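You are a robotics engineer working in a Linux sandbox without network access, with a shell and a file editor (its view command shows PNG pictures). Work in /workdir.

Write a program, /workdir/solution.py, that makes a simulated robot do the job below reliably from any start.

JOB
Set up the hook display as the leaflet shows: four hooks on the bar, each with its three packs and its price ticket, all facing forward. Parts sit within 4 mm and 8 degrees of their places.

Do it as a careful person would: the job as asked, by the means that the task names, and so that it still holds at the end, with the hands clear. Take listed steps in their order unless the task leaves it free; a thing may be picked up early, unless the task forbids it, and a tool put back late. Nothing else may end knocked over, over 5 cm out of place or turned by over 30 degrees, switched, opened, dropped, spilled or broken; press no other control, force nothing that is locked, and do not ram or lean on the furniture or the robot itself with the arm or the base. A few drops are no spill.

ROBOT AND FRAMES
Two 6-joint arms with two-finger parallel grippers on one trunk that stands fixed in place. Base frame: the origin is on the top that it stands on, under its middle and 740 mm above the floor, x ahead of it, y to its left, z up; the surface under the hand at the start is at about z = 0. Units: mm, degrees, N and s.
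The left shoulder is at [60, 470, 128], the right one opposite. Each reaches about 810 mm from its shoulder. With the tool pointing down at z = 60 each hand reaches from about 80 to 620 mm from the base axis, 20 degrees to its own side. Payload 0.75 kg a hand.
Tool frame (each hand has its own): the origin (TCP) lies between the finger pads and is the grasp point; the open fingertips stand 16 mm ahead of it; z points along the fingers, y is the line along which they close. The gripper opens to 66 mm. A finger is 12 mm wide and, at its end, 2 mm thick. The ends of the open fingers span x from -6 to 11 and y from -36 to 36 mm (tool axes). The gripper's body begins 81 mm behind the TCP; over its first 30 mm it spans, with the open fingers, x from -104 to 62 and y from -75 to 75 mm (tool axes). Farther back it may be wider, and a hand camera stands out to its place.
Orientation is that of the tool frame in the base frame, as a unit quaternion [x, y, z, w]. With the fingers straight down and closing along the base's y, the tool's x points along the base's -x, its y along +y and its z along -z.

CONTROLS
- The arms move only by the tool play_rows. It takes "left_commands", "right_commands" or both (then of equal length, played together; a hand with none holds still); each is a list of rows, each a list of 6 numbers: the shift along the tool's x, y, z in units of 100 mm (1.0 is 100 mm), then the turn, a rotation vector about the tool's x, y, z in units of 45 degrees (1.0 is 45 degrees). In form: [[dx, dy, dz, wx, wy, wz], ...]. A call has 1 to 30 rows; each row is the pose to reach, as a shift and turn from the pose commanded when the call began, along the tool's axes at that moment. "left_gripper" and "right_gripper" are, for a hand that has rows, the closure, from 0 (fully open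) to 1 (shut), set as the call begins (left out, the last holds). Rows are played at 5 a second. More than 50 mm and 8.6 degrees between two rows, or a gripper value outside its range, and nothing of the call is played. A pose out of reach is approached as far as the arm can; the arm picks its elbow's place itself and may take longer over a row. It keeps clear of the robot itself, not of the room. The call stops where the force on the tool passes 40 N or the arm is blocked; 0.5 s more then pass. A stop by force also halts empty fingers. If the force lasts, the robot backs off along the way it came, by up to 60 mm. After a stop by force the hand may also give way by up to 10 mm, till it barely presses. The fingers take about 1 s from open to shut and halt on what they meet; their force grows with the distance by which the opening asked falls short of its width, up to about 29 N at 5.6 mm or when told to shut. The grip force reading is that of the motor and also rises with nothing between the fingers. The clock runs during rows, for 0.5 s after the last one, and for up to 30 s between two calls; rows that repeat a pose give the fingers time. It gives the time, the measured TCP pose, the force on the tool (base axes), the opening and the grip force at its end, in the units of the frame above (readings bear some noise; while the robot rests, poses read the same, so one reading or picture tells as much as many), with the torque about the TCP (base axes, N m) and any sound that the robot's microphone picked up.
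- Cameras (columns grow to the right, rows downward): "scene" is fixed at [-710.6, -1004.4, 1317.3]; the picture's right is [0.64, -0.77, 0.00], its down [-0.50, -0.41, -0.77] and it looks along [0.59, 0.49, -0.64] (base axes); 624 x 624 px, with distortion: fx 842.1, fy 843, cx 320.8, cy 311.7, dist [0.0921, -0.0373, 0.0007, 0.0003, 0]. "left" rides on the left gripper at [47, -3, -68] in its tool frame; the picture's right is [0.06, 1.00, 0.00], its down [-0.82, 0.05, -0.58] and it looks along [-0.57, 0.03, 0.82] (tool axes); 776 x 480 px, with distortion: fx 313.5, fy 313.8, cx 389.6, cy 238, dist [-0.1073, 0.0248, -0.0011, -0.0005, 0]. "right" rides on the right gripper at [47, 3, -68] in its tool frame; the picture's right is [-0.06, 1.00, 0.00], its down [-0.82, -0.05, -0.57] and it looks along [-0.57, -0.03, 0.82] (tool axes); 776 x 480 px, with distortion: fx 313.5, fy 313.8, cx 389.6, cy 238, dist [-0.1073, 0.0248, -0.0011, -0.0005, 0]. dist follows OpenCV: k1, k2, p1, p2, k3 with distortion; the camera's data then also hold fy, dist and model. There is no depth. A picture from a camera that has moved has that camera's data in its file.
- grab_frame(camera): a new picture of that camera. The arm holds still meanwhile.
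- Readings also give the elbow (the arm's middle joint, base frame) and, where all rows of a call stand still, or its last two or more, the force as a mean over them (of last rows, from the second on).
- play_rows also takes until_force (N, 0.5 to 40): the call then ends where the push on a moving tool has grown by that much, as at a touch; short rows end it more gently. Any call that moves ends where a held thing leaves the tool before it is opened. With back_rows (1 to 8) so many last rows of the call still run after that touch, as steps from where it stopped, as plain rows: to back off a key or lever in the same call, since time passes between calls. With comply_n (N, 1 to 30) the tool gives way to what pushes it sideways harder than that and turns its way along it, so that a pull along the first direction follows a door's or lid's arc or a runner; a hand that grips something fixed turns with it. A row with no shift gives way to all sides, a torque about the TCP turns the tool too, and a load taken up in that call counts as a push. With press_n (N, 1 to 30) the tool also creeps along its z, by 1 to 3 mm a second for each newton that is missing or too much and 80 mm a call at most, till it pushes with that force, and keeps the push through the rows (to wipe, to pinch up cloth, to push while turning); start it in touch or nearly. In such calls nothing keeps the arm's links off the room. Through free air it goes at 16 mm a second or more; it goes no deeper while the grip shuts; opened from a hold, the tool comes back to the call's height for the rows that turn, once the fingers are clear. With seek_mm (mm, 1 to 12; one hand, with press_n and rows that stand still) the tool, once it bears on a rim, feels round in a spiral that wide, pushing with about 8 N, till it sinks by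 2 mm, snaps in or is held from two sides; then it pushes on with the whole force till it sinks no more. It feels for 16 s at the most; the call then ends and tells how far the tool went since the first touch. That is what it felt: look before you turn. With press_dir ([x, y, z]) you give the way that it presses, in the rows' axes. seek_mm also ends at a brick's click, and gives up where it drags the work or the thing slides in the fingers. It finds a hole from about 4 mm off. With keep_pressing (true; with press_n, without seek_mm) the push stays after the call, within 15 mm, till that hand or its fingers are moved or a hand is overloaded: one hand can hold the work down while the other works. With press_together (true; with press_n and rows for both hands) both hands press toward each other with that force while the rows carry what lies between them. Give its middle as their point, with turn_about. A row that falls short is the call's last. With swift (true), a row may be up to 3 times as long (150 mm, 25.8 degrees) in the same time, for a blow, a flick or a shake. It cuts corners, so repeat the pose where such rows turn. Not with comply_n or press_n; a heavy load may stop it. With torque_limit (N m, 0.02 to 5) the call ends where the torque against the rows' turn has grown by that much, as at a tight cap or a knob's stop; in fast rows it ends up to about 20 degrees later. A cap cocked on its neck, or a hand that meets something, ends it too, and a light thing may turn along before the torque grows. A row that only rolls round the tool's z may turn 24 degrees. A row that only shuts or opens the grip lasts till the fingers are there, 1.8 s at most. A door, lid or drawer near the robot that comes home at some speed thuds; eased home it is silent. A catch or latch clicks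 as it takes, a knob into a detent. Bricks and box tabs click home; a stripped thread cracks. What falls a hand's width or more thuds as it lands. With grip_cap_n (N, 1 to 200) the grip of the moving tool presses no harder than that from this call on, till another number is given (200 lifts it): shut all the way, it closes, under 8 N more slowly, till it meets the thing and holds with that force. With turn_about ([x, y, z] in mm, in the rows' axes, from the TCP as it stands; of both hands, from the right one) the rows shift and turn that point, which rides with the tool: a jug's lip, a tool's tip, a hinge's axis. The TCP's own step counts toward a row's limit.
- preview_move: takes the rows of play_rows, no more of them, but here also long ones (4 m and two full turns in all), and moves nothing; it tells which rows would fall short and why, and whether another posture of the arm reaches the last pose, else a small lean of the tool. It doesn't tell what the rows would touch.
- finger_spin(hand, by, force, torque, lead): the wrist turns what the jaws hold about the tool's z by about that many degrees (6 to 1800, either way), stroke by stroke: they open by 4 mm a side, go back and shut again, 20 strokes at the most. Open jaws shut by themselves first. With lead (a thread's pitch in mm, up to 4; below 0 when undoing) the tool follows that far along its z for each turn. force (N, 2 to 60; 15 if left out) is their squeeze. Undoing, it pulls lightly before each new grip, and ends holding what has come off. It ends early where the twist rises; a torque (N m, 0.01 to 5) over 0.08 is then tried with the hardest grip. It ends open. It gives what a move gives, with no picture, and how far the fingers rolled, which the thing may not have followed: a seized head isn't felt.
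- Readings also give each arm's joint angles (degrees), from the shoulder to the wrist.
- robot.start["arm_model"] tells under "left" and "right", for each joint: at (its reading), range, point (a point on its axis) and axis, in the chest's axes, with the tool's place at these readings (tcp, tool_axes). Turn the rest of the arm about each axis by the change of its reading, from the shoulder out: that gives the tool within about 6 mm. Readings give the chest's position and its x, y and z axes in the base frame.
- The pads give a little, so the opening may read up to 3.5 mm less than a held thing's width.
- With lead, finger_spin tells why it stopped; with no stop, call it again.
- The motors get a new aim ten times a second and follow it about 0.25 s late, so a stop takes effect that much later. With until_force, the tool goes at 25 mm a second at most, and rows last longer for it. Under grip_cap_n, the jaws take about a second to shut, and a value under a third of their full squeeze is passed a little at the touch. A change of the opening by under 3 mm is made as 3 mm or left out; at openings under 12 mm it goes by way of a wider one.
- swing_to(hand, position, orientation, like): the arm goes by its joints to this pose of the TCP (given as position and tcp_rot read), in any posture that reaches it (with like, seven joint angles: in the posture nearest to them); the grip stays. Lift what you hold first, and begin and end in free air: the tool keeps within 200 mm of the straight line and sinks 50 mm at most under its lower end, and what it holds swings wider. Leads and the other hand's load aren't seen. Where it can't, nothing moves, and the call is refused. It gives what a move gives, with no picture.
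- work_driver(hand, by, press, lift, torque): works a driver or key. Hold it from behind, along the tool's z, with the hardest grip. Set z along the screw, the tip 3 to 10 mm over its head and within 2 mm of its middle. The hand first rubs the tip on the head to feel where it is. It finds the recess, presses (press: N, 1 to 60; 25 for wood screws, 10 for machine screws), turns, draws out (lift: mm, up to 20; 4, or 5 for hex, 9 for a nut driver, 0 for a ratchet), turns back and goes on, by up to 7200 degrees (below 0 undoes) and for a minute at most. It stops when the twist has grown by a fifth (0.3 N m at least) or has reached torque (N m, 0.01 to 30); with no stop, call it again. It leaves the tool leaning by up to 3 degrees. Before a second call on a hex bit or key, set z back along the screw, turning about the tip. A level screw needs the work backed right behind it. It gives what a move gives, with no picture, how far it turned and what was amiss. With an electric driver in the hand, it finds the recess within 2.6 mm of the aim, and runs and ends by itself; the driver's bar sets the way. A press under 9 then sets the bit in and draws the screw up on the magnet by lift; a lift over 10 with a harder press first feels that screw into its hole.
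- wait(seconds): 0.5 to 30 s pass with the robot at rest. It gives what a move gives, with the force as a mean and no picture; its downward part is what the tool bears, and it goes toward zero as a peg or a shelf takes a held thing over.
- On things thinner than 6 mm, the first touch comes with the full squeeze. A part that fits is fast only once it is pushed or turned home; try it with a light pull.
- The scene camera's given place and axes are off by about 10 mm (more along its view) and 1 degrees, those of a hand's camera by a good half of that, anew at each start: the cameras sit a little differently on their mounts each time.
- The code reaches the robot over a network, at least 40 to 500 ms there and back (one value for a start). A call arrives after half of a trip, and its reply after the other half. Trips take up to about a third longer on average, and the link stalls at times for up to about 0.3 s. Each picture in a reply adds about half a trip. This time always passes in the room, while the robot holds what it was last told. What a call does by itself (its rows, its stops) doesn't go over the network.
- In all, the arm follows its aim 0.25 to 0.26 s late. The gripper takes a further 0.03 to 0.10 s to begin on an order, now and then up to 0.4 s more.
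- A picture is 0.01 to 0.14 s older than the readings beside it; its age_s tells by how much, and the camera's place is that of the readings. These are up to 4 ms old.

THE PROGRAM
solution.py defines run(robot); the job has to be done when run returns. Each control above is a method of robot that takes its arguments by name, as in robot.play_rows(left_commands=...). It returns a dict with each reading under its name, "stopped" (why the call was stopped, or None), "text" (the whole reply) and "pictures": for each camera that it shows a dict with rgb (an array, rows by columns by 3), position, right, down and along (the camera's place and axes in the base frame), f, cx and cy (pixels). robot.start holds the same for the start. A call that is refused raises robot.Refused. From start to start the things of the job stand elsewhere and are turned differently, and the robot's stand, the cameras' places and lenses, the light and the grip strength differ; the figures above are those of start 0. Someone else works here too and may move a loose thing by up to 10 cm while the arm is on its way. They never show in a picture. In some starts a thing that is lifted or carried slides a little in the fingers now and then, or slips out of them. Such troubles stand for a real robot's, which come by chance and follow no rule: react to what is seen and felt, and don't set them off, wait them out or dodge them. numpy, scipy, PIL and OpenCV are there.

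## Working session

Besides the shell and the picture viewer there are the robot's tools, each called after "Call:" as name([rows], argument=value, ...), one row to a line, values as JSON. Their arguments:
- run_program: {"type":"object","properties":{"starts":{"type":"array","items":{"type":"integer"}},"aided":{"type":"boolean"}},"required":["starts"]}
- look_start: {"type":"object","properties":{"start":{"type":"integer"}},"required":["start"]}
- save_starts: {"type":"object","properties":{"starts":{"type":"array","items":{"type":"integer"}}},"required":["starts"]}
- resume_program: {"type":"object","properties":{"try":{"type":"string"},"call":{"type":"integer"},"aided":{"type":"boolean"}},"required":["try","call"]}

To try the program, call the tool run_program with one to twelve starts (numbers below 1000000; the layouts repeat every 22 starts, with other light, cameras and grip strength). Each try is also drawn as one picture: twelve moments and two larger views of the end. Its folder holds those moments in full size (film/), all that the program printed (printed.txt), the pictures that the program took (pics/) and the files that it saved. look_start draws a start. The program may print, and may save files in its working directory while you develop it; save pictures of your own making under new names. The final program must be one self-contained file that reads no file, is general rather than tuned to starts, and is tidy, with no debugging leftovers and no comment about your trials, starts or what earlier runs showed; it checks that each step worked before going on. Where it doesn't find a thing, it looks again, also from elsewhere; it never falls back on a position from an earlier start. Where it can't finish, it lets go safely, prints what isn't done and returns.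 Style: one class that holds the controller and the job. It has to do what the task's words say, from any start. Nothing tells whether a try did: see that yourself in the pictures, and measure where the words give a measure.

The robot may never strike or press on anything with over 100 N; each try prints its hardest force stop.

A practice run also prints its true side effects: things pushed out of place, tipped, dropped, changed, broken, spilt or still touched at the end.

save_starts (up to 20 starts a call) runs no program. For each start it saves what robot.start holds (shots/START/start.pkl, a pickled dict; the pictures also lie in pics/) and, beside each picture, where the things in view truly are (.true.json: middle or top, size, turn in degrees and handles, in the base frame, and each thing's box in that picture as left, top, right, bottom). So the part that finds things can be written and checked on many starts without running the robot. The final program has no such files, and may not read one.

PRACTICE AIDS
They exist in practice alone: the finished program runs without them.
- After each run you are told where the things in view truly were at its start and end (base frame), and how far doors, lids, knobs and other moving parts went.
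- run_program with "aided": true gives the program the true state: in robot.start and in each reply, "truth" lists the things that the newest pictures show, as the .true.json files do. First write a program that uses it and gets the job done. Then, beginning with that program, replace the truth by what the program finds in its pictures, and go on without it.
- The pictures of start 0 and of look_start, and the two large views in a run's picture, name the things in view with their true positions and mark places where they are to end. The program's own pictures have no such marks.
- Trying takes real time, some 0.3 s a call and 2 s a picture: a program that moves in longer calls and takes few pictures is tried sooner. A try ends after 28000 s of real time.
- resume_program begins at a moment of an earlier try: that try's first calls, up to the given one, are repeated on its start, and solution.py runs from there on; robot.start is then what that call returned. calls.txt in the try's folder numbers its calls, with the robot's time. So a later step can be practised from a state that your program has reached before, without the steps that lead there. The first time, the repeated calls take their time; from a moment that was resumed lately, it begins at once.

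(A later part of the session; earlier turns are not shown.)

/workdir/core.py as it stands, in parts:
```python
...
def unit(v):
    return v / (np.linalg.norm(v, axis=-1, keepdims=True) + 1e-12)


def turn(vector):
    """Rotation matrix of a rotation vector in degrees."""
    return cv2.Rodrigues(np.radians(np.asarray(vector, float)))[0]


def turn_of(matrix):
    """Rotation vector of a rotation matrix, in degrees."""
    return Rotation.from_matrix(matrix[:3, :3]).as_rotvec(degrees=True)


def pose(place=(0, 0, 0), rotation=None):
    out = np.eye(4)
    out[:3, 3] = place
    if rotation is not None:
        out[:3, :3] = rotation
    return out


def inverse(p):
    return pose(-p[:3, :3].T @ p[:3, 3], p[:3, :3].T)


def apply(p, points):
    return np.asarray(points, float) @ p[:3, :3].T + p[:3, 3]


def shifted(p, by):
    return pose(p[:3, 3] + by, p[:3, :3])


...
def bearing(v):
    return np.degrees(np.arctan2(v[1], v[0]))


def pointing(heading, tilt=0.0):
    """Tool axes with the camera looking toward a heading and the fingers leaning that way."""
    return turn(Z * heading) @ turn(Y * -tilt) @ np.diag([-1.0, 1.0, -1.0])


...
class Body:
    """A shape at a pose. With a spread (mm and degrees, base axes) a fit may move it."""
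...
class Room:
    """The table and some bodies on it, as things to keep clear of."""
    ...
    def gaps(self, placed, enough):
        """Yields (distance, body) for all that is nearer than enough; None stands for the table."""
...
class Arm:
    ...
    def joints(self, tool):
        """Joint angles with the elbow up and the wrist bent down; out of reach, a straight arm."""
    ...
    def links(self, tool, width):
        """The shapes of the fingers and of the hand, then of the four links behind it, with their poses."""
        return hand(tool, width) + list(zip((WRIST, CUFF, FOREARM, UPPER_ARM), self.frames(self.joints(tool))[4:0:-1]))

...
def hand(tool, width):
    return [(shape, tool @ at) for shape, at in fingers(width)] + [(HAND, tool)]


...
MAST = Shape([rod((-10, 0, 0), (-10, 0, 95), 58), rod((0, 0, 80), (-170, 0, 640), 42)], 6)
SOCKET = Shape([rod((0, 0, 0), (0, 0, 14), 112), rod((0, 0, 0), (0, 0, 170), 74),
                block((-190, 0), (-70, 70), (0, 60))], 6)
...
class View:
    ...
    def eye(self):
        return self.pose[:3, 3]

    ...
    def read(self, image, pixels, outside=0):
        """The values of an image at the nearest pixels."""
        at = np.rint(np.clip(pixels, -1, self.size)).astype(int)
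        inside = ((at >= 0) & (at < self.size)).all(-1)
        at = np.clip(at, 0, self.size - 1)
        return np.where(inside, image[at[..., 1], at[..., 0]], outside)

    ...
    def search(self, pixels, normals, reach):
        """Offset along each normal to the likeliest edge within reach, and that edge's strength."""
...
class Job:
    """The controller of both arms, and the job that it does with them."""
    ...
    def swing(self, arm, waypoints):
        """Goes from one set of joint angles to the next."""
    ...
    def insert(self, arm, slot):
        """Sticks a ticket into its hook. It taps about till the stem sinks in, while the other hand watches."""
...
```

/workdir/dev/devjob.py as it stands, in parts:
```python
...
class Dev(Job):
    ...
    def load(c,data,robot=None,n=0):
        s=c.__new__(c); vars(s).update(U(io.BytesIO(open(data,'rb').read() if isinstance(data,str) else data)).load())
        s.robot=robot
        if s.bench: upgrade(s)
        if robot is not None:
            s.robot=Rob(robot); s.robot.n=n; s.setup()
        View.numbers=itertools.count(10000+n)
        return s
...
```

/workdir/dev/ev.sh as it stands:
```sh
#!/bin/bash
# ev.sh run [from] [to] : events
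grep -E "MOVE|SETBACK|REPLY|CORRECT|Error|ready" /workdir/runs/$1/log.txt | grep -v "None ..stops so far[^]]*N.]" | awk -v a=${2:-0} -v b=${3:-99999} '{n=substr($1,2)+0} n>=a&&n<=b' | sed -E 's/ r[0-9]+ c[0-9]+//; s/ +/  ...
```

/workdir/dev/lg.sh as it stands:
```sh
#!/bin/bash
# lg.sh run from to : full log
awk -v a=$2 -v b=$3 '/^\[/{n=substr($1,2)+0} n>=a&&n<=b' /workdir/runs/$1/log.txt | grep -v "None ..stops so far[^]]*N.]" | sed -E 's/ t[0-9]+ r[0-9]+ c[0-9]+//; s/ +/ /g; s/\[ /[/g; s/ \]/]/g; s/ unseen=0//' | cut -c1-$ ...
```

```bash
cd /workdir && dev/ev.sh 024_start3 0 1900 | cut -c1-130 | head -70
```

```text
[10 t19] ready True [438 -18 0. ] [array([7.3, 2.1, -2.8, 0.1, -0.4, -0.5]), array([-4.5, -0.3, -0.1, -0.1, -0.2, 0.4])]
[84 t277] MOVE right red pack [360 -95 66] -> [208 -98 101] cost 1.4 a [0.3 0. -1. ] c [-0. -1. -0.] plan 37s
[111 t359] MOVE right blue pack [301 -114 61] -> [133 -73 91] cost 0.6 a [0.3 0. -1. ] c [0. 1. 0.] plan 1.5s
[131 t399] MOVE left blue pack [644 90 61] -> [158 151 91] cost 4.1 a [-0. -0.7 -0.7] c [1. -0. -0.] plan 1.2s
[150 t436] MOVE right hook [425 162 22] -> [141 -235 15 ] cost 10 a [-0. 0.6 -0.8] c [0. -0.8 -0.6] plan 4.0s
[161 t465] SETBACK a hook does not show clearly
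[203 t600] MOVE right hook [294 63 23 ] -> hook 4 cost 2.2 a [0.1 0. -1. ] c [-0. -1. -0.] plan 0.3s
[234 t677] MOVE left hook [426 162 22] -> [78 276 15 ] cost 6.2 a [-0. 0.6 -0.8] c [0. -0.8 -0.6] plan 30s
[245 t726] SETBACK a hook does not show clearly
[274 t817] MOVE left hook [426 164 22] -> [374 581 15 ] cost 6.7 a [-0. 0.6 -0.8] c [0. -0.8 -0.6] plan 30s
[284 t865] SETBACK a hook does not show clearly
[321 t992] MOVE left hook [383 350 22] -> hook 1 cost 2.7 a [0.2 0. -1. ] c [0. 1. 0.] plan 0.2s
[344 t1048] MOVE left hook [631 402 23 ] -> [406 566 31] cost 3.4 a [0.1 0. -1. ] c [0. 1. 0.] plan 0.7s
[359 t1082] REPLY stopped in row 1 (left hand): the held thing left the tool
[359 t1082] SETBACK a hook slipped out of the left hand
[371 t1115] NO MOVE for ['hook 2', 'hook 3'] missing ['hook']
[469 t1454] MOVE left hook [426 162 22] -> [405 596 15 ] cost 7.3 a [0.3 0.6 -0.7] c [-0. 0.8 0.7] plan 38s
[481 t1522] SETBACK a hook does not show clearly
[541 t1725] MOVE right hook [426 162 23 ] -> [334 -396 15 ] cost 9.4 a [0. 0.7 -0.7] c [-0. -0.7 -0.7] plan 33s
[555 t1798] SETBACK a hook does not show clearly
[584 t1902] MOVE left hook [426 161 22] -> [378 327 15 ] cost 9.4 a [-0.1 0.7 -0.7] c [0. -0.7 -0.7] plan 35s
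[598 t1979] SETBACK a hook does not show clearly
[621 t2060] MOVE left hook [426 162 22] -> [349 351 15 ] cost 8.7 a [0.2 0.6 -0.7] c [-0. -0.7 -0.7] plan 33s
[636 t2147] SETBACK a hook does not show clearly
[655 t2212] NO MOVE for ['hook 2', 'hook 3'] missing ['hook']
[744 t2516] MOVE left hook [426 162 23] -> [383 541 15 ] cost 8.2 a [0. 0.7 -0.7] c [-0. -0.7 -0.7] plan 32s
[757 t2589] SETBACK a hook does not show clearly
[814 t2785] NO MOVE for ['hook 2', 'hook 3'] missing ['hook']
[915 t3130] MOVE left hook [426 162 23] -> [317 530 15 ] cost 7.6 a [0.2 0.6 -0.7] c [-0. -0.8 -0.7] plan 32s
[930 t3213] SETBACK a hook does not show clearly
[998 t3473] MOVE right hook [425 161 22] -> [134 -219 15 ] cost 8.4 a [-0. 0.7 -0.7] c [-0. -0.7 -0.7] plan 42s
[1012 t3552] SETBACK a hook does not show clearly
[1038 t3655] MOVE left hook [426 162 22] -> [382 589 15 ] cost 7.2 a [0.2 0.6 -0.7] c [0. -0.7 -0.7] plan 41s
[1050 t3729] SETBACK a hook does not show clearly
[1069 t3795] MOVE left hook [426 161 22] -> [403 575 15 ] cost 7.9 a [-0. 0.7 -0.7] c [-0. -0.7 -0.7] plan 43s
[1081 t3868] SETBACK a hook does not show clearly
[1099 t3943] MOVE left hook [426 162 22] -> [99 274 15 ] cost 7.5 a [0. 0.7 -0.7] c [0. -0.7 -0.7] plan 43s
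[1112 t4019] SETBACK a hook does not show clearly
[1130 t4091] NO MOVE for ['hook 2', 'hook 3'] missing ['hook']
[1229 t4444] MOVE right hook [426 162 22] -> [163 -232 15 ] cost 7.8 a [0. 0.7 -0.7] c [0. -0.7 -0.7] plan 43s
[1242 t4522] SETBACK a hook does not show clearly
[1312 t4795] MOVE left hook [426 162 23 ] -> [372 608 15 ] cost 8.7 a [0.2 0.6 -0.7] c [-0. -0.7 -0.7] plan 45s
[1325 t4874] SETBACK a hook does not show clearly
[1352 t4980] NO MOVE for ['hook 2', 'hook 3'] missing ['hook']
[1444 t5328] MOVE left hook [492 297 23 ] -> [381 362 31] cost 5.8 a [0.2 0. -1. ] c [0. 1. 0.] plan 1.2s
[1455 t5361] SETBACK a hook does not show clearly
[1521 t5614] MOVE left hook [424 160 22] -> [304 368 15 ] cost 7.0 a [0.3 0.6 -0.7] c [-0. -0.8 -0.7] plan 43s
[1534 t5694] SETBACK a hook does not show clearly
[1558 t5790] MOVE left hook [425 162 22] -> [106 296 15 ] cost 7.2 a [0.2 0.6 -0.7] c [0. -0.8 -0.7] plan 42s
[1570 t5864] SETBACK a hook does not show clearly
[1590 t5947] NO MOVE for ['hook 2', 'hook 3'] missing ['hook']
[1689 t6327] MOVE left hook [426 163 23 ] -> [384 551 15 ] cost 7.1 a [0.2 0.7 -0.7] c [-0. -0.7 -0.7] plan 45s
[1692 t6363] SETBACK the hand no longer fits at a hook
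[1750 t6575] MOVE left hook [425 160 22] -> [384 532 15 ] cost 7.9 a [0.2 0.7 -0.7] c [-0. -0.7 -0.7] plan 5.5s
[1762 t6636] SETBACK a hook does not show clearly
[1783 t6714] MOVE right yellow pack [194 57 56] -> yellow pack 1 cost 1.3 a [0.3 0. -0.9] c [0. 1. 0.] plan 1.2s
[1813 t6784] MOVE right green pack [309 -500 51] -> [258 1.1 71] cost 1.9 a [0.3 0. -1. ] c [0. 1. 0.] plan 1.2s
[1831 t6836] MOVE left green pack [258 -2.3 50] -> green pack 1 cost 1.9 a [0.3 0. -1. ] c [-0. -1. -0.] plan 1.6s
[1856 t6905] MOVE left green pack [193 385 51] -> green pack 2 cost 1.5 a [0. 0. -1.] c [-0. -1. -0.] plan 0.5s
[1861 t6927] REPLY None ["left hand out of reach, aed as far as the arm can: row 4 (row 4: the arm would meet the robot's body; sh
[1867 t6933] SETBACK the fingers missed a green pack
[1867 t6933] MOVE right yellow pack [349 -310 56] -> yellow pack 2 cost 1.8 a [0.3 0. -1. ] c [0. 1. 0.] plan 0.4s
[1888 t6992] MOVE left green pack [192 385 52 ] -> green pack 2 cost 3.2 a [0. 0. -1.] c [-0. -1. -0.] plan 0.7s
[1895 t7021] REPLY None ["left hand out of reach, aed as far as the arm can: row 6 (row 6: the arm would meet the robot's body; sh
```

```bash
cd /workdir && cp -r src src_v3 && cat > solution.py <<'EOF'
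import sys; sys.path.insert(0,'/workdir/dev')
from devjob import *
import re
def run(robot):
    j=Job(robot); arm=j.arms[0]
    for a in j.arms: j.swing(a,[a.parked])
    rng=np.random.default_rng(1); out=[]
    for k in range(330):
        if k<220:
            az=rng.uniform(-120,100); r=rng.uniform(90,230)
            p=arm.shoulder*[1,1,0]+turn(Z*az)@X*r
        else:
            az0=rng.uniform(-60,110); p=turn(Z*az0)@X*rng.uniform(50,200); az=bearing(p-arm.shoulder)
        axes=turn(Z*az)@turn(X*rng.uniform(-25,25)*(k%2))@pointing(0,rng.uniform(-15,35))@turn(Z*rng.uniform(-150,150))
        far=pose(arm.shoulder*[1,1,0]+turn(Z*az)@X*280+Z*250,pointing(az,10))
        mid=pose(arm.shoulder*[1,1,0]+turn(Z*az/2)@X*280+Z*250,pointing(az/2,10))
        z=rng.uniform(15,200)
        a=pose(arm.shoulder*[1,1,0]+turn(Z*az)@X*300+Z*z,axes) if k<220 else pose(unit(p)*300+Z*z,axes)
        b=pose(p+Z*z,axes)
        rows=[[*q[:3,3]/100,*turn_of(q)/45] for q in inverse(arm.aim)@np.array([mid,far,a,b])]
        try: rep=robot.preview_move(left_commands=rows)
        except robot.Refused as e: rep={'text':'REFUSED '+str(e)}
        out.append((a,b,{k:v for k,v in rep.items() if k not in('pictures','truth')}))
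    pickle.dump((out,arm.shoulder,arm.upper,arm.fore,arm.hand,robot.start['arm_model']),open('probe.pkl','wb'))
    arm.view=None; pickle.dump(arm,open('arm.pkl','wb'))
EOF
```

```text
(no output)
```

Call:
run_program(starts=[0], aided=true)

```text
start 0: the program ran to its end; ended at 139 s after 332 calls; force stops 0; side effects: none; picture: runs/025_start0/film.png
truly, at the start (base frame, mm): display hook middle [604.0, 237.0, 23.0], turned -105.0 degrees; green price ticket middle [412.0, -428.0, 27.0], turned -90.0 degrees; scourer pack middle [70.0, -324.0, 52.0], turned -51.0 degrees; scourer pack middle [161.0, -34.0, 52.0], turned -92.0 degrees; scourer pack middle [202.0, -127.0, 52.0], turned 69.0 degrees; display hook middle [269.0, 310.0, 23.0], turned 23.0 degrees; blue price ticket middle [412.0, -332.0, 27.0], turned -90.0 degrees; rim block pack middle [361.0, 434.0, 62.0], turned 140.0 degrees; rim block pack middle [339.0, 0.0, 62.0], turned 133.0 degrees; rim block pack middle [259.0, 432.0, 62.0], turned 94.0 degrees; display hook middle [77.0, 172.0, 23.0], turned -74.0 degrees; red price ticket middle [468.0, -428.0, 27.0], turned -90.0 degrees; lint sheet pack middle [248.0, -274.0, 67.0], turned -112.0 degrees; lint sheet pack middle [153.0, 322.0, 67.0], turned -76.0 degrees; lint sheet pack middle [425.0, 407.0, 67.0], turned 55.0 degrees; display hook middle [302.0, 99.0, 23.0], turned 38.0 degrees
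truly, at the end (base frame, mm): display hook middle [604.0, 237.0, 23.0], turned -105.0 degrees; green price ticket middle [412.0, -428.0, 27.0], turned -90.0 degrees; scourer pack middle [70.0, -324.0, 52.0], turned -51.0 degrees; scourer pack middle [161.0, -34.0, 52.0], turned -92.0 degrees; scourer pack middle [202.0, -127.0, 52.0], turned 69.0 degrees; display hook middle [269.0, 310.0, 23.0], turned 23.0 degrees; blue price ticket middle [412.0, -332.0, 27.0], turned -90.0 degrees; rim block pack middle [361.0, 434.0, 62.0], turned 140.0 degrees; rim block pack middle [339.0, 0.0, 62.0], turned 133.0 degrees; rim block pack middle [259.0, 432.0, 62.0], turned 94.0 degrees; display hook middle [77.0, 172.0, 23.0], turned -74.0 degrees; red price ticket middle [468.0, -428.0, 27.0], turned -90.0 degrees; lint sheet pack middle [248.0, -274.0, 67.0], turned -112.0 degrees; lint sheet pack middle [153.0, 322.0, 67.0], turned -76.0 degrees; lint sheet pack middle [425.0, 407.0, 67.0], turned 55.0 degrees; display hook middle [302.0, 99.0, 23.0], turned 38.0 degrees
```

```bash
cd /workdir && cat > tmp/p.py <<'EOF'
import sys; sys.path.insert(0,'/workdir/dev')
from devjob import *
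out,*_=pickle.load(open('runs/025_start0/probe.pkl','rb'))
print(_[-1]['left'])
for a,b,r in out[:6]+out[225:228]: print(b[:3,3],str(r)[:520])
EOF
python tmp/p.py
```

```text
{'at': [60.87, 26.35, 0.0, 36.54, 0.04, 118.35, 60.52], 'range': [[-175.0, 175.0], [-104.0, 70.0], [0.0, 0.0], [2.0, 178.0], [-175.0, 175.0], [-105.0, 126.0], [-175.0, 175.0]], 'point': [[60.0, 470.0, -48.0], [60.0, 470.0, 0.0], [60.0, 470.0, 0.0], [150.8, 307.1, 242.4], [237.4, 151.6, 333.6], [280.8, 73.8, 379.2], [279.6, 75.8, 274.4]], 'axis': [[0.0, 0.0, -1.0], [0.8735, 0.4868, 0.0], [0.0, 0.0, 0.0], [0.8735, 0.4868, 0.0], [-0.4333, 0.7775, -0.4557], [0.8737, 0.4865, -0.0007], [0.0111, -0.0185, 0.9998]], 'slides': [False, False, False, False, False, False, False], 'tcp': [278.6, 77.5, 179.5], 'tool_axes': [[-0.9999, 0.0056, 0.0104], [0.0058, 0.9998, 0.0185], [-0.0103, 0.0185, -0.9998]]}
[281.1 441.4  93.3] {'stopped': None, 'text': 'every row is in reach', 'every row is in reach': ''}
[128.8 600.3 114.6] {'stopped': None, 'text': 'every row is in reach', 'every row is in reach': ''}
[195.4 322.5  89.6] {'stopped': None, 'text': 'every row is in reach', 'every row is in reach': ''}
[ 92.2 347.6 196.4] {'stopped': None, 'text': 'every row is in reach', 'every row is in reach': ''}
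[ 54.7 661.5 194.4] {'stopped': None, 'text': 'left hand would fall short: row 3, 4 (row 3: joint 6 at its end (1 is at the shoulder); short by 21.0 mm and 87.0 degrees; another posture of the arm reaches the last pose)', 'left hand would fall short': 'row 3, 4 (row 3: joint 6 at its end (1 is at the shoulder); short by 21.0 mm and 87.0 degrees; another posture of the arm reaches the last pose)'}
[165.4 458.1 184.7] {'stopped': None, 'text': 'every row is in reach', 'every row is in reach': ''}
[ 41.6 142.8  15.8] {'stopped': None, 'text': 'every row is in reach', 'every row is in reach': ''}
[ 45.8  59.1 148.3] {'stopped': None, 'text': 'left hand would fall short: row 4 (row 4: joint 6 at its end (1 is at the shoulder); short by 214.0 mm and 0.0 degrees; another posture of the arm reaches the last pose)', 'left hand would fall short': 'row 4 (row 4: joint 6 at its end (1 is at the shoulder); short by 214.0 mm and 0.0 degrees; another posture of the arm reaches the last pose)'}
[112.3 -43.4  25.7] {'stopped': None, 'text': 'left hand would fall short: row 3, 4 (row 3: joint 2 at its end (1 is at the shoulder); short by 65.0 mm and 12.0 degrees; another posture of the arm reaches the last pose)', 'left hand would fall short': 'row 3, 4 (row 3: joint 2 at its end (1 is at the shoulder); short by 65.0 mm and 12.0 degrees; another posture of the arm reaches the last pose)'}
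```

```bash
cd /workdir && cat > tmp/p.py <<'EOF'
import sys,re; sys.path.insert(0,'/workdir/dev')
from devjob import *
out,*_=pickle.load(open('runs/025_start0/probe.pkl','rb')); arm=pickle.load(open('runs/025_start0/arm.pkl','rb'))
import collections
print(collections.Counter(re.sub(r'[\d.]+','N',r['text'])[:90] for a,b,r in out))
room=Room([Body(SOCKET,pose(arm.shoulder*[1,1,0])),Body(MAST,np.eye(4))])
for a,b,r in out:
    m=re.search(r"row 4: the arm would meet the robot's body; short by ([\d.]+)",r['text'])
    if m:
        s=float(m[1]); at=shifted(b,unit((a-b)[:3,3])*s)
        print('stop',at[:3,3],'r %.0f'%np.linalg.norm((at[:3,3]-arm.shoulder)[:2]),'short',s,'q',arm.joints(at).round(0),'gap %.0f'%min([d for d,bb in room.gaps(arm.links(at,66)[:-1],80) if bb],default=80))
g=[min([d for d,bb in room.gaps(arm.links(b,66)[:-1],80) if bb],default=80) for a,b,r in out if 'every' in r['text']]
print(np.sort(g)[:40])
EOF
python tmp/p.py
```

```text
Counter({'every row is in reach': 222, "left hand would fall short: row N (row N: the arm would meet the robot's body; short by N ": 58, 'left hand would fall short: row N, N (row N: joint N at its end (N is at the shoulder); sh': 26, 'left hand would fall short: row N, N (row N: the arm is stretched; short by N mm and N deg': 16, 'left hand would fall short: row N (row N: joint N at its end (N is at the shoulder); short': 3, 'left hand would fall short: row N (row N: the arm is stretched; short by N mm and N degree': 3, "left hand would fall short: row N (row N: the arm can't take that pose from this posture; ": 2})
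stop [151.7 313.   67.1] r 182 short 91.0 q [-60. -31. 148.  -0.  42. 101.] gap -3
stop [121.8 591.   73.6] r 136 short 37.0 q [ 63. -20. 139.  -0.  68. -37.] gap 11
stop [191.2 552.5  92.9] r 155 short 40.0 q [ 37. -11. 129.  -4.  77. -64.] gap 24
stop [181.6 550.8  99.3] r 146 short 38.0 q [ 43. -31. 139.  -8.  67.  62.] gap 4
stop [219.9 569.   39.5] r 188 short 28.0 q [ 56.  -9. 142. -31.  51. -43.] gap 18
stop [ 73.5 273.1  39.8] r 197 short 36.0 q [-62. -15. 148. -39.  40. -17.] gap 14
stop [ 60.2 690.6  19.2] r 221 short 19.0 q [ 78. -11. 152.  45.  18.  81.] gap 18
stop [ 47.1 287.1  63.9] r 183 short 43.0 q [-94. -25. 145.  -0.  45. -72.] gap 5
stop [164.4 311.8  21.3] r 190 short 86.0 q [-74. -13. 150.  31.  33.  -7.] gap 25
stop [125.6 263.2  19. ] r 217 short 69.0 q [-70. -13. 154. -16.  10. -37.] gap 18
stop [147.2 632.8  77.5] r 185 short 86.0 q [ 62. -42. 154.  -0.  35.  76.] gap -14
stop [ 56.6 266.   30.2] r 204 short 60.0 q [-78. -19. 154. -37.  22.  19.] gap 12
stop [183.5 368.2  29.8] r 160 short 62.0 q [ -40.   -2.  136.   -0.   58. -129.] gap 17
stop [ 87.4 283.2  21.8] r 189 short 31.0 q [-73. -15. 150. -16.  31.  20.] gap 21
stop [104.2 284.5  33.6] r 191 short 34.0 q [-77. -18. 148.   0.  34. -75.] gap 10
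stop [196.1 385.8  22.1] r 160 short 21.0 q [-32.  -6. 141.   0.  52.  34.] gap 17
stop [128.3 337.9  92.8] r 149 short 4.0 q [-65. -19. 134.   1.  72. -70.] gap 12
stop [ 39.  302.3  39.3] r 169 short 24.0 q [-71. -17. 148. -29.  49.  66.] gap 12
stop [235.9 605.3  55.9] r 222 short 54.0 q [ 38. -23. 150.  -0.  22. 107.] gap 20
stop [ 23.4 291.   31.1] r 183 short 49.0 q [-102.  -24.  154.   -0.   28.  -42.] gap 10
stop [231.5 375.   39.2] r 196 short 10.0 q [-29. -17. 146.  -0.  36.  69.] gap 18
stop [196.1 455.6  53.2] r 137 short 29.0 q [ -6. -35. 151.   0.  52.  -1.] gap -20
stop [ 90.4 600.6  48.4] r 134 short 6.0 q [ 77. -27. 148.  -0.  55.  -1.] gap -13
stop [143.2 264.4  45.1] r 222 short 127.0 q [-68. -21. 153.  -0.  16. -82.] gap 18
stop [239.  385.6  67.8] r 198 short 69.0 q [-25. -34. 153.   0.  29.  91.] gap 2
stop [283.4 366.7  30.5] r 246 short 118.0 q [-25. -10. 152.  -0.   4. 137.] gap 23
stop [168.9 354.9  83.3] r 159 short 24.0 q [-47. -22. 138.   0.  64.  72.] gap 2
stop [137.1 607.   89.2] r 157 short 34.0 q [ 61. -38. 145.   0.  56.  90.] gap -11
stop [158.7 342.1 100.5] r 162 short 23.0 q [-52. -53. 151.   0.  48.  91.] gap -24
stop [264.9 436.2  24.9] r 208 short 107.0 q [ -9. -19. 157.  -0.   9.  -4.] gap 12
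stop [212.6 403.5  38.2] r 167 short 70.0 q [-10.  -7. 139. -14.  56. -29.] gap 19
stop [248.3 414.9  71.6] r 196 short 10.0 q [-16. -35. 152.   0.  31. 108.] gap -3
stop [-30.2 297.7  73.5] r 194 short 15.0 q [-118.  -37.  153.    0.   31.  -91.] gap -1
stop [136.1 571.3 109.7] r 127 short 29.0 q [101. -52. 148. -29.  77.  85.] gap -22
stop [204.  350.4  68.6] r 187 short 25.0 q [-40. -32. 149.  -0.  38.  98.] gap -2
stop [163.8 575.7  53.5] r 148 short 8.0 q [ 45.  -9. 136.  -0.  65. 135.] gap 19
stop [223.2 517.8  71. ] r 170 short 18.0 q [ 41. -14. 138. -24.  64. 146.] gap 13
stop [205.9 572.5  58.4] r 178 short 12.0 q [ 37. -20. 142.  -3.  50.  59.] gap 15
stop [206.7 582.3  89.6] r 185 short 26.0 q [ 37. -42. 151.  -0.  39. -80.] gap -11
stop [  3.2 312.6  71. ] r 167 short 45.0 q [-110.  -23.  141.    0.   56.  -89.] gap 6
stop [134.3 347.9 120. ] r 143 short 21.0 q [-105.  -55.  149.   33.   72. -130.] gap -30
stop [ 71.9 305.7  90.5] r 165 short 13.0 q [-86. -44. 149.  -0.  49.  48.] gap -12
stop [171.2 525.2  92.7] r 124 short 13.0 q [ 26. -46. 146.  -0.  65.  12.] gap -29
stop [270.4 572.   40.3] r 234 short 135.0 q [ 26. -16. 151.   1.  13. -90.] gap 28
stop [204.1 567.6  79.3] r 174 short 76.0 q [   5.  -24.  144.   30.   59. -134.] gap -1
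stop [114.  261.1  52.1] r 216 short 113.0 q [-75. -24. 152.   0.  20.  87.] gap 15
stop [184.8 432.8 101.7] r 130 short 28.0 q [-17. -31. 138.  -0.  72. 102.] gap -5
stop [  4.7 347.3  70.1] r 135 short 25.0 q [-114.  -28.  143.   -0.   63.  -19.] gap -7
stop [205.3 300.1  18.3] r 224 short 69.0 q [-40.  -8. 148. -29.  21. 118.] gap 30
stop [94.8 64.  15.4] r 408 short 6.0 q [-85.  34.  90.   0.  60.  -9.] gap -6
stop [44.7 78.9 61. ] r 392 short 10.0 q [-104.   22.  102.   30.   54.  -41.] gap -23
stop [ 12.7 150.3 130.3] r 323 short 90.0 q [-104.   16.   93.   10.   84.   -7.] gap -18
stop [ -0.8  84.  101.4] r 391 short 21.0 q [-93.  22.  91. -13.  69. -87.] gap -21
stop [ 20.3  91.7 132.4] r 380 short 15.0 q [-94.  15.  93.  -4.  67.  25.] gap -24
stop [ 23.7  95.7 126.4] r 376 short 19.0 q [-96.  16.  93.  -0.  68.  49.] gap -24
stop [-18.7 100.5  25.1] r 378 short 17.0 q [-105.   25.  103.    8.   49.   52.] gap -11
stop [ 28.6 153.8  30. ] r 318 short 100.0 q [-97.  24. 103.   2.  66.  -9.] gap -20
[-29.5 -28.9 -26.4 -25.8 -23.1 -21.5 -21.4 -21.1 -19.6 -19.3 -17.8 -17.1 -16.6 -13.5 -12.6 -10.7  -9.8  -9.7  -9.3  -8.9  -8.6  -8.5  -8.3  -7.6  -7.5  -7.2  -7.1  -6.1  -4.7  -4.1  -3.4  -2.6  -2.1  -0.7  -0.1  -0.
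   0.4   0.7   1.1   2.5]
```

```bash
cd /workdir && cat > tmp/p.py <<'EOF'
import sys,re; sys.path.insert(0,'/workdir/dev')
from devjob import *
from scipy.optimize import least_squares
out,*_=pickle.load(open('runs/025_start0/probe.pkl','rb')); arm=pickle.load(open('runs/025_start0/arm.pkl','rb'))
S=[];OK=[b for a,b,r in out if 'every' in r['text']]
for a,b,r in out[:220]:
    m=re.search(r"row 4: the arm would meet the robot's body; short by ([\d.]+)",r['text'])
    if m: S.append(shifted(b,unit((a-b)[:3,3])*float(m[1])))
def d(at,h0,h1,z0,z1,off=(0,0)):
    P=at[:3,3]-np.outer(np.linspace(h0,h1,60),at[:3,2]); Q=arm.shoulder*[1,1,0]+np.r_[off,0]+np.outer(np.linspace(z0,z1,60),Z)
    return np.linalg.norm(P[:,None]-Q,axis=2).min()
for h0 in (0,20,40,60,80,100):
  for z0,z1 in ((0,80),(0,128),(80,128),(0,20),(40,128),(128,128)):
    v=np.array([d(s,h0,200,z0,z1) for s in S]); w=np.array([d(s,h0,200,z0,z1) for s in OK])
    print(h0,z0,z1,'mean %.0f sd %.1f max %.0f'%(v.mean(),v.std(),v.max()),'ok min',np.sort(w)[:4])
EOF
python tmp/p.py
```

```text
0 0 80 mean 158 sd 14.9 max 183 ok min [104.3 113.2 119.2 119.8]
0 0 128 mean 144 sd 16.0 max 175 ok min [91.3 92.  97.7 98.5]
0 80 128 mean 145 sd 16.4 max 175 ok min [91.3 92.  97.7 98.5]
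0 0 20 mean 178 sd 18.5 max 210 ok min [137.4 141.9 152.  152.2]
0 40 128 mean 144 sd 16.1 max 175 ok min [91.3 92.  97.7 98.5]
0 128 128 mean 145 sd 17.2 max 178 ok min [91.3 92.  97.7 98.5]
20 0 80 mean 159 sd 14.6 max 183 ok min [110.9 116.7 120.1 120.4]
20 0 128 mean 145 sd 16.3 max 175 ok min [91.3 92.  97.7 98.5]
20 80 128 mean 145 sd 16.5 max 175 ok min [91.3 92.  97.7 98.5]
20 0 20 mean 181 sd 16.1 max 210 ok min [144.2 154.  158.9 160.1]
20 40 128 mean 145 sd 16.3 max 175 ok min [91.3 92.  97.7 98.5]
20 128 128 mean 146 sd 17.3 max 178 ok min [91.3 92.  97.7 98.5]
40 0 80 mean 160 sd 14.2 max 183 ok min [120.5 123.  123.4 124.9]
40 0 128 mean 145 sd 16.7 max 175 ok min [92.2 93.9 97.7 98.5]
40 80 128 mean 145 sd 16.8 max 175 ok min [92.2 93.9 97.7 98.5]
40 0 20 mean 185 sd 13.8 max 210 ok min [153.3 167.7 167.7 170.1]
40 40 128 mean 145 sd 16.7 max 175 ok min [92.2 93.9 97.7 98.5]
40 128 128 mean 146 sd 17.4 max 178 ok min [92.2 93.9 97.7 98.5]
60 0 80 mean 162 sd 13.9 max 184 ok min [129.  132.1 132.3 132.4]
60 0 128 mean 146 sd 17.2 max 175 ok min [ 95.8  98.7  98.8 100.5]
60 80 128 mean 146 sd 17.2 max 175 ok min [ 95.8  98.7  98.8 100.5]
60 0 20 mean 190 sd 12.3 max 215 ok min [164.3 173.7 176.2 176.6]
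60 40 128 mean 146 sd 17.2 max 175 ok min [ 95.8  98.7  98.8 100.5]
60 128 128 mean 146 sd 17.6 max 178 ok min [ 95.8  98.7  98.8 100.5]
80 0 80 mean 165 sd 13.9 max 197 ok min [137.7 138.  142.1 142.1]
80 0 128 mean 147 sd 17.9 max 180 ok min [101.6 103.2 103.4 103.6]
80 80 128 mean 147 sd 17.9 max 180 ok min [101.6 103.2 103.4 103.6]
80 0 20 mean 196 sd 12.4 max 231 ok min [174.2 176.9 177.7 182.1]
80 40 128 mean 147 sd 17.9 max 180 ok min [101.6 103.2 103.4 103.6]
80 128 128 mean 147 sd 18.0 max 180 ok min [101.6 103.2 103.4 103.6]
100 0 80 mean 169 sd 14.9 max 211 ok min [142.8 145.5 145.9 146.3]
100 0 128 mean 148 sd 18.8 max 191 ok min [107.1 108.3 111.9 113.7]
100 80 128 mean 148 sd 18.8 max 191 ok min [107.1 108.3 111.9 113.7]
100 0 20 mean 203 sd 14.4 max 248 ok min [176.7 181.1 189.9 190.8]
100 40 128 mean 148 sd 18.8 max 191 ok min [107.1 108.3 111.9 113.7]
100 128 128 mean 148 sd 18.8 max 191 ok min [107.1 108.3 111.9 113.7]
```

```bash
cd /workdir && cat > tmp/p.py <<'EOF'
import sys,re; sys.path.insert(0,'/workdir/dev')
from devjob import *
from scipy.optimize import least_squares
out,*_=pickle.load(open('runs/025_start0/probe.pkl','rb')); arm=pickle.load(open('runs/025_start0/arm.pkl','rb'))
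S=[];OK=np.array([b for a,b,r in out[:220] if 'every' in r['text']])
for a,b,r in out[:220]:
    m=re.search(r"row 4: the arm would meet the robot's body; short by ([\d.]+)",r['text'])
    if m: S.append(shifted(b,unit((a-b)[:3,3])*float(m[1])))
S=np.array(S); t=np.linspace(0,1,25)[:,None]
def d(A,p):
    loc=p[0:3]+(p[3:6]-p[0:3])*t; P=np.einsum('nij,kj->nki',A[:,:3,:3],loc)+A[:,None,:3,3]
    Q=arm.shoulder*[1,1,0]+p[6:9]+(p[9:12]-p[6:9])*t
    return np.linalg.norm(P[:,:,None]-Q,axis=3).min((1,2))-p[12]
rng=np.random.default_rng(0); res=[]
for k in range(30):
    p0=np.r_[0,0,-60,0,0,-150,0,0,0,0,0,40,180]+rng.normal(size=13)*40
    r=least_squares(lambda p:np.r_[d(S,p),np.minimum(d(OK,p),0),(p-p0)*.01],p0,loss='soft_l1',f_scale=3)
    res.append((r.cost,r.x))
for c,p in sorted(res,key=lambda e:e[0])[:4]: print('%.0f'%c,p,d(S,p).std(),d(S,p).max(),d(OK,p).min())
EOF
python tmp/p.py
```

```text
675 [ -14.2    2.   -62.5  -12.3  -16.6 -138.1   38.2   17.4   39.7   15.9  -36.3   44.4  151.6] 7.886423143062835 22.786082188395113 -13.03630684120867
675 [ -14.3    2.   -62.5  -11.   -22.1 -160.7   15.9  -36.    44.4   37.9   17.4   39.6  151.8] 7.889152869859599 22.812396773151306 -13.10221022569371
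675 [ -14.2    2.   -62.4  -12.4  -16.7 -138.3   38.4   17.4   39.6   15.9  -36.3   44.4  151.6] 7.8846177455450235 22.7360600642142 -13.081676333765074
676 [ -14.2    2.1  -62.3   -7.3  -49.8 -270.8   37.9   17.5   39.9   16.1  -36.4   44.4  151.5] 7.8872977781368725 22.70506988816709 -13.117980196035603
```

```bash
cd /workdir && cat > tmp/p2.py <<'EOF'
exec(open('tmp/p.py').read().split('S=np.array(S)')[0])
S=np.array(S); t=np.linspace(0,1,25)[:,None]; B=arm.shoulder*[1,1,0]
def box(P,lo,hi):
    q=np.maximum(lo-P,P-hi); return np.linalg.norm(np.maximum(q,0),axis=-1)+np.minimum(q.max(-1),0)
def W(A,loc): return np.einsum('nij,kj->nki',A[:,:3,:3],loc)+A[:,None,:3,3]-B
def d1(A,p): return box(W(A,p[0:3]+(p[3:6]-p[0:3])*t),np.r_[-200,-p[7],0],np.r_[p[6],p[7],p[8]]).min(1)-p[9]
pts=np.vstack([apply(at,sh.probes[::3]) for sh,at in hand(np.eye(4),66)])
def d2(A,p): return box(W(A,pts),np.r_[-200,-p[1],0],np.r_[p[0],p[1],p[2]]).min(1)-p[3]
rng=np.random.default_rng(0)
for d,c in ((d1,np.r_[0,0,-60,0,0,-150,100,100,50,80.]),(d2,np.r_[100,100,50,20.])):
    res=[]
    for k in range(12):
        p0=c+rng.normal(size=len(c))*20
        r=least_squares(lambda p:np.r_[d(S,p),np.minimum(d(OK,p),0),(p-p0)*.01],p0,loss='soft_l1',f_scale=3)
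        res.append((r.cost,r.x))
    for c,p in sorted(res,key=lambda e:e[0])[:2]: print('%.0f'%c,p,d(S,p).std(),d(S,p).max(),d(OK,p).min())
    print(np.sort(d(S,p)),np.sort(d(OK,p))[:10])
EOF
python tmp/p2.py
```

```text
793 [ -12.1    3.5  -70.6   -0.3  -33.  -195.4   29.4   33.7   47.8  145.1] 8.912411391375036 26.996071630571862 -17.442861074964142
793 [ -12.1    3.5  -70.6    1.   -36.2 -207.3   29.6   34.    48.2  144.6] 8.90305717150483 26.95406049325254 -17.41608149702698
[-18.6 -15.5 -11.8  -9.3  -8.9  -8.3  -7.8  -5.7  -5.3  -4.5  -4.1  -3.4  -2.9  -2.4  -2.2  -2.1  -1.4  -1.3  -1.1  -0.9  -0.8  -0.3  -0.1   0.4   0.7   0.9   1.2   1.3   2.2   2.4   2.7   3.6   4.1   5.    5.4   5.8
   6.1   8.5   9.3  10.4  10.5  12.   13.1  13.3  15.3  16.1  17.7  18.   27. ] [-17.4  -5.6  -5.4  -4.6  -3.   -1.   -0.9   1.8   3.2   3.7]
44 [217.9 205.9 187.1 -92.6] 1.3623226529024317 4.85194981789067 -0.8642129825207974
104 [193.3 214.  157.2 -77.4] 2.5426560147604325 11.028486922675526 -1.0868425617816797
[-1.1 -1.1 -1.1 -1.1 -1.1 -1.1 -1.  -1.  -1.  -1.  -1.  -1.  -1.  -0.9 -0.9 -0.9 -0.9 -0.7 -0.7 -0.6 -0.6 -0.5 -0.5 -0.4 -0.3 -0.2 -0.2 -0.1 -0.1 -0.   0.   0.   0.   0.2  0.4  0.5  0.9  1.3  2.2  2.4  2.5  2.5  3.1
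  3.6  4.3  4.7  5.5  8.7 11. ] [-1.1 -1.  -1.  -0.9 -0.8 -0.8 -0.7 -0.5 -0.4 -0.2]
```

```bash
cd /workdir && cat > tmp/p3.py <<'EOF'
exec(open('tmp/p2.py').read().split('rng=np')[0])
def d2(A,p): return box(W(A,pts),np.r_[-300,-p[1],-300],np.r_[p[0],p[1],p[2]]).min(1)-abs(p[3])
def cyl(P,r,h): 
    q=np.stack([np.linalg.norm(P[...,:2],axis=-1)-r,P[...,2]-h],-1); return np.linalg.norm(np.maximum(q,0),axis=-1)+np.minimum(q.max(-1),0)
def d3(A,p): return cyl(W(A,pts),p[0],p[1]).min(1)-abs(p[2])
def d4(A,p): return np.minimum(cyl(W(A,pts),p[0],p[1]),cyl(W(A,pts),p[2],p[3])).min(1)-abs(p[4])
rng=np.random.default_rng(0)
for d,c in ((d2,np.r_[100,100,50,20.]),(d3,np.r_[100,50,20.]),(d4,np.r_[120,30,60,120,20.])):
    res=[]
    for k in range(10):
        p0=c+rng.normal(size=len(c))*20
        r=least_squares(lambda p:np.r_[d(S,p),np.minimum(d(OK,p),0),(p-p0)*.01],p0,loss='soft_l1',f_scale=3)
        res.append((r.cost,r.x))
    for c,p in sorted(res,key=lambda e:e[0])[:1]: print('%.0f'%c,p,d(S,p).std(),d(S,p).max(),d(OK,p).min())
    print(np.sort(d(S,p)).round(0),np.sort(d(OK,p))[:10])
EOF
python tmp/p3.py
```

```text
462 [100.   94.   85.7  -0. ] 5.981146069575849 18.19735509338209 -8.231354201105278
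[-11. -10.  -8.  -7.  -7.  -7.  -6.  -5.  -4.  -4.  -4.  -3.  -3.  -3.  -2.  -2.  -2.  -2.  -2.  -2.  -2.  -2.  -2.  -1.  -1.  -0.   0.   1.   2.   2.   2.   2.   3.   3.   3.   4.   4.   4.   5.   6.   6.   6.   6.
   8.   8.  10.  11.  15.  18.] [-8.2 -7.1 -3.  -1.7 -1.2  0.   1.4  2.2  2.4  3.7]
360 [111.8  89.3   0. ] 4.8049215166053 6.855954743520449 -12.103452211402079
[-12. -11. -11. -10.  -8.  -7.  -6.  -6.  -5.  -4.  -4.  -4.  -4.  -2.  -2.  -2.  -1.  -1.  -1.  -1.  -0.  -0.   0.   0.   1.   1.   1.   1.   2.   2.   2.   2.   2.   2.   3.   3.   3.   3.   3.   4.   4.   4.   5.
   5.   5.   6.   6.   6.   7.] [-12.1  -4.1  -3.6  -2.7  -1.2   0.1   0.3   0.8   0.8   2. ]
355 [111.6  89.1  53.1 132.   -0. ] 4.76915214219462 7.035959295061688 -11.898465099620552
[-11. -11. -11. -10.  -8.  -7.  -6.  -6.  -4.  -4.  -4.  -4.  -3.  -2.  -2.  -1.  -1.  -1.  -1.  -0.  -0.  -0.   0.   0.   1.   1.   1.   1.   1.   1.   2.   2.   2.   2.   2.   3.   3.   3.   3.   4.   4.   5.   5.
   5.   5.   6.   7.   7.   7.] [-11.9  -3.9  -3.4  -2.5  -1.2  -1.1  -0.1   0.3   0.5   1. ]
```

```bash
cd /workdir && dev/ev.sh 024_start10 590 900 | cut -c1-140; W=190 dev/lg.sh 024_start10 618 680
```

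```text
[604 t1177] MOVE right green ticket [415 -328 26] -> [191 -57 223] HANDOVER cost 2.1 a [0. 0.8 -0.6] c [1. 0. 0.] plan 1.9s
[627 t1218] MOVE left green ticket [187 -57 233] -> green ticket cost 0.0 a [0. -0.3 -0.9] c [1. 0. 0.] plan 0.0s
[657 t1263] CORRECT hook 1 [-0.2 -4.8 -1.7 0. -1.9 0. ]
[675 t1291] CORRECTED hook 1 [-0.4 0.4 -1.8 0.1 -2.2 0.2] | true display hook [384, 221, 196] yaw -90 tilt 2
[675 t1291] CORRECT green pack 1 [5.3 -0.6 -2.7 -0.2 0.3 0.1]
[679 t1299] CORRECTED green pack 1 [5.3 -0.6 -2.7 -0.2 0.3 0.1] | true scourer pack [416, 221, 147] yaw -90 tilt 0
[679 t1299] CORRECT hook 1 [0.2 1.4 -1.6 -0.1 -2. -0.2]
[692 t1320] CORRECTED hook 1 [-0.3 -0.6 -1.7 -0. -1.6 -0.1] | true display hook [384, 219, 196] yaw -90 tilt 2
[692 t1320] CORRECT green pack 1 [7.1 -0. -1.2 -0.1 -0.3 -0.2]
[692 t1320] CORRECTED green pack 1 [7.1 -0. -1.2 -0.1 -0.3 -0.2] | true scourer pack [419, 219, 147] yaw -90 tilt 0
[692 t1320] CORRECT green pack 1 [7.1 -0. -1.2 -0.1 -0.3 -0.2]
[692 t1320] CORRECTED green pack 1 [7.1 -0. -1.2 -0.1 -0.3 -0.2] | true scourer pack [419, 219, 147] yaw -90 tilt 0
[692 t1320] CORRECT green pack 2 [10 0. -2.5 0.2 0. -0.1]
[704 t1341] CORRECTED green pack 2 [-0.1 -0.7 -0.2 -0. -0.2 -0. ] | true scourer pack [383, 219, 147] yaw -90 tilt 2
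[704 t1341] MOVE right blue ticket [415 -230 26] -> [197 59 244] HANDOVER cost 2.1 a [0. 0.8 -0.6] c [1. 0. 0.] plan 1.4s
[727 t1382] MOVE left blue ticket [196 61 254] -> blue ticket cost 0.0 a [0. -0.3 -0.9] c [1. 0. 0.] plan 0.0s
[619] look left 0.3s loc=1 [-0.2 -0.1 0.7 -0. 0. 0.] unseen=28 watch=[-0.2 -0.1 -0.2 0.6 0.2 -0.1] True
[622] look left 0.4s loc=1 [-0.4 -0.1 0.5 -0. 0.1 0.1] unseen=28 watch=[-0. -0.6 0.5 -0.4 0.1 -0.] True
[623] settle(1.6) [0.1 -0.3 -0.4 -0.1 0.1 -0.2] -> [0.1 -0.3 -0.4 -0.1 0.1 -0.2] in 0
[627] look left 0.3s loc=1 [-0.4 0.1 -0. -0. 0. 0.1] unseen=28 inhand=[-0. 0.1 0. 0.4 0. 0.1] w=1.9
[627] took green ticket w 1.9
[627] MOVE left green ticket [187.6 -57.1 233.8] -> green ticket cost 0.0 approach [0. -0.3 -0.9] closing [1. 0. 0.] plan 0.0s
[630] look left 0.4s loc=1 [0.1 -0.3 0.4 0. 0.2 0.1] unseen=28 inhand=[0. -0.1 0. 0.3 -0. -0.3] w=1.9
[634] carry to [436.3 220.6 239.] miss [-0.6 0. -0.2] F=[6.4 -1.8 2.3]
[635] look left 0.5s loc=1 [-0.1 -1.7 0.2 0.1 0. 0.] unseen=28 inhand=[0. 0. -0. -0. -0. 0.1] w=1.9
[636] look right 0.2s loc=1 [-0.2 -0.5 -0.9 0.3 -0. 0.] unseen=28 watch=[-0.2 2.6 0.2 -0.6 -0.1 -1.] True
[638] settle((0.8, 0.8, 2)) [0. 0.8 0.1 -0.1 0.1 0.2] -> [-0.1 0.7 -0. -0.1 0. -0.] in 1
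[638] carry to [436.6 218.2 236.7] miss [-0.1 0.7 -0.] F=[1.9 -0.6 -0.5]
[639] lower to [437. 218.3 220.7] +9 miss [-0.1 1. -4.2] F=[4.7 -3. 4.5]
[640] carry to [436.5 218.2 238.7] miss [-0.6 -0.6 -0.2] F=[-4.2 2.1 -3.9]
[641] settle((0.8, 0.8, 2)) [0.2 0. -0.2 -0. -0.1 -0.1] -> [0.2 0. -0.2 -0. -0.1 -0.1] in 0
[641] carry to [436.5 218.3 236.7] miss [0.2 0. -0.2] F=[1.1 -0.8 1.]
[642] lower to [437. 218.4 220.7] +9 miss [0.6 -0.5 -2.2] F=[3.3 -1.7 1.7]
[643] carry to [436.5 218.2 238.7] miss [0.5 -0.5 0.5] F=[-5.4 1.4 -2.5]
[644] settle((0.8, 0.8, 2)) [-0.4 -0. 0.6 0. 0.1 -0.] -> [-0.4 -0. 0.6 0. 0.1 -0.] in 0
[644] carry to [436.7 218.3 236.7] miss [-0.4 -0. 0.6] F=[3.1 0.1 1.8]
[645] lower to [437.1 218.4 220.7] +9 miss [0.4 -0.4 -2.1] F=[4.3 -1.6 2.9]
[646] carry to [436.5 218.2 238.7] miss [0.3 -0.1 0.5] F=[-4.5 2.4 -2.8]
[647] look left 0.4s loc=1 [0.2 1.9 -0. 0.1 0.1 0.] unseen=28 inhand=[0. -0. 0. 0.7 0. -1.3] w=1.9
[648] look right 0.2s loc=1 [0.1 -0.5 -0.4 0.1 -0. 0.] unseen=28 watch=[0.4 -2.1 -0.4 -0.2 -0.3 -1.] True
[649] settle((0.8, 0.8, 2)) [0.3 -0.3 0.5 0.1 -0.2 -0.] -> [0.3 -0.3 0.5 0.1 -0.2 -0.] in 0
[649] carry to [436.7 217.7 237.] miss [0.3 -0.3 0.5] F=[5.4 -1.6 2.]
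[650] lower to [437.2 217.7 221.] +9 miss [-0. -0.5 -1.7] F=[3.8 -1.4 3.]
[651] lower to [437.2 217.7 221.] +5 miss [0.4 -0.7 -1.2] F=[2.2 -0.3 2.1]
[652] lower to [437.2 217.7 221.] +-1 miss [0.3 -0.7 -1.7] F=[0.6 1.8 7.7]
[653] look left 0.5s loc=1 [0.1 -1.2 1. 0.1 0.2 0.] unseen=28 inhand=[-0. -0.3 0. -0.6 0. -0.6] w=1.9
[654] look right 0.2s loc=1 [-0. -0.2 -0.1 0. -0. 0.] unseen=28 watch=[0. 1.3 -1.1 0.2 -0.3 -0.6] True
[657] look left 0.4s loc=1 [0.2 1.4 -0.5 -0.2 -0. 0.] unseen=28
[657] PUT green ticket [436.4 217.9 231.1] err [-1.7 -3.5 0.1 0.1 -2. 0.7] seen True | true green price ticket [433.0, 218.0, 232.0] yaw -89.0 tilt 3
[657] CORRECT hook 1 [-0.2 -4.8 -1.7 0. -1.9 0.]
[662] look left 0.5s loc=1 [-0.4 -0.2 -0.5 -0. -0.1 -0.] unseen=28
[663] settle(1.6) [-0.4 0.2 0. 0.2 0.1 0.1] -> [-0.4 0.2 0. 0.2 0.1 0.1] in 0
[665] carry to [437.6 216.8 207.8] miss [-0. -0.5 1.7] F=[-1.3 1.3 -3.8]
[666] look left 0.5s loc=1 [-0.2 0.1 -0.2 0. -0.2 -0.] unseen=28 inhand=[1.8 0.1 -0.2 0.6 0.6 -0.2] w=16.0
[671] settle((3, 0.5, 3)) [-0.2 -0.9 2.4 -0.2 -0.3 -0.] -> [-0.2 -0.6 1. -0.3 -0.1 0.1] in 4
[671] carry to [438.1 221.4 208.] miss [-0.2 -0.6 1.] F=[-2.1 0.9 -1.7]
[672] lower to [438.1 221.4 205.] +-1.5 miss [-0.1 0.1 -0.9] F=[4.8 -2.7 1.7]
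[675] look left 0.8s loc=1 [0.1 -0.1 0. -0. 0. -0.] unseen=28
[675] CORRECTED hook 1 [-0.4 0.4 -1.8 0.1 -2.2 0.2] | true display hook [384.0, 221.0, 196.0] yaw -90.0 tilt 2
[675] CORRECT green pack 1 [5.3 -0.6 -2.7 -0.2 0.3 0.1]
[679] look left 0.3s loc=1 [0.1 0.4 -0.2 0. -0.1 -0.1] unseen=28
[679] CORRECTED green pack 1 [5.3 -0.6 -2.7 -0.2 0.3 0.1] | true scourer pack [416.0, 221.0, 147.0] yaw -90.0 tilt 0
[679] CORRECT hook 1 [0.2 1.4 -1.6 -0.1 -2. -0.2]
```

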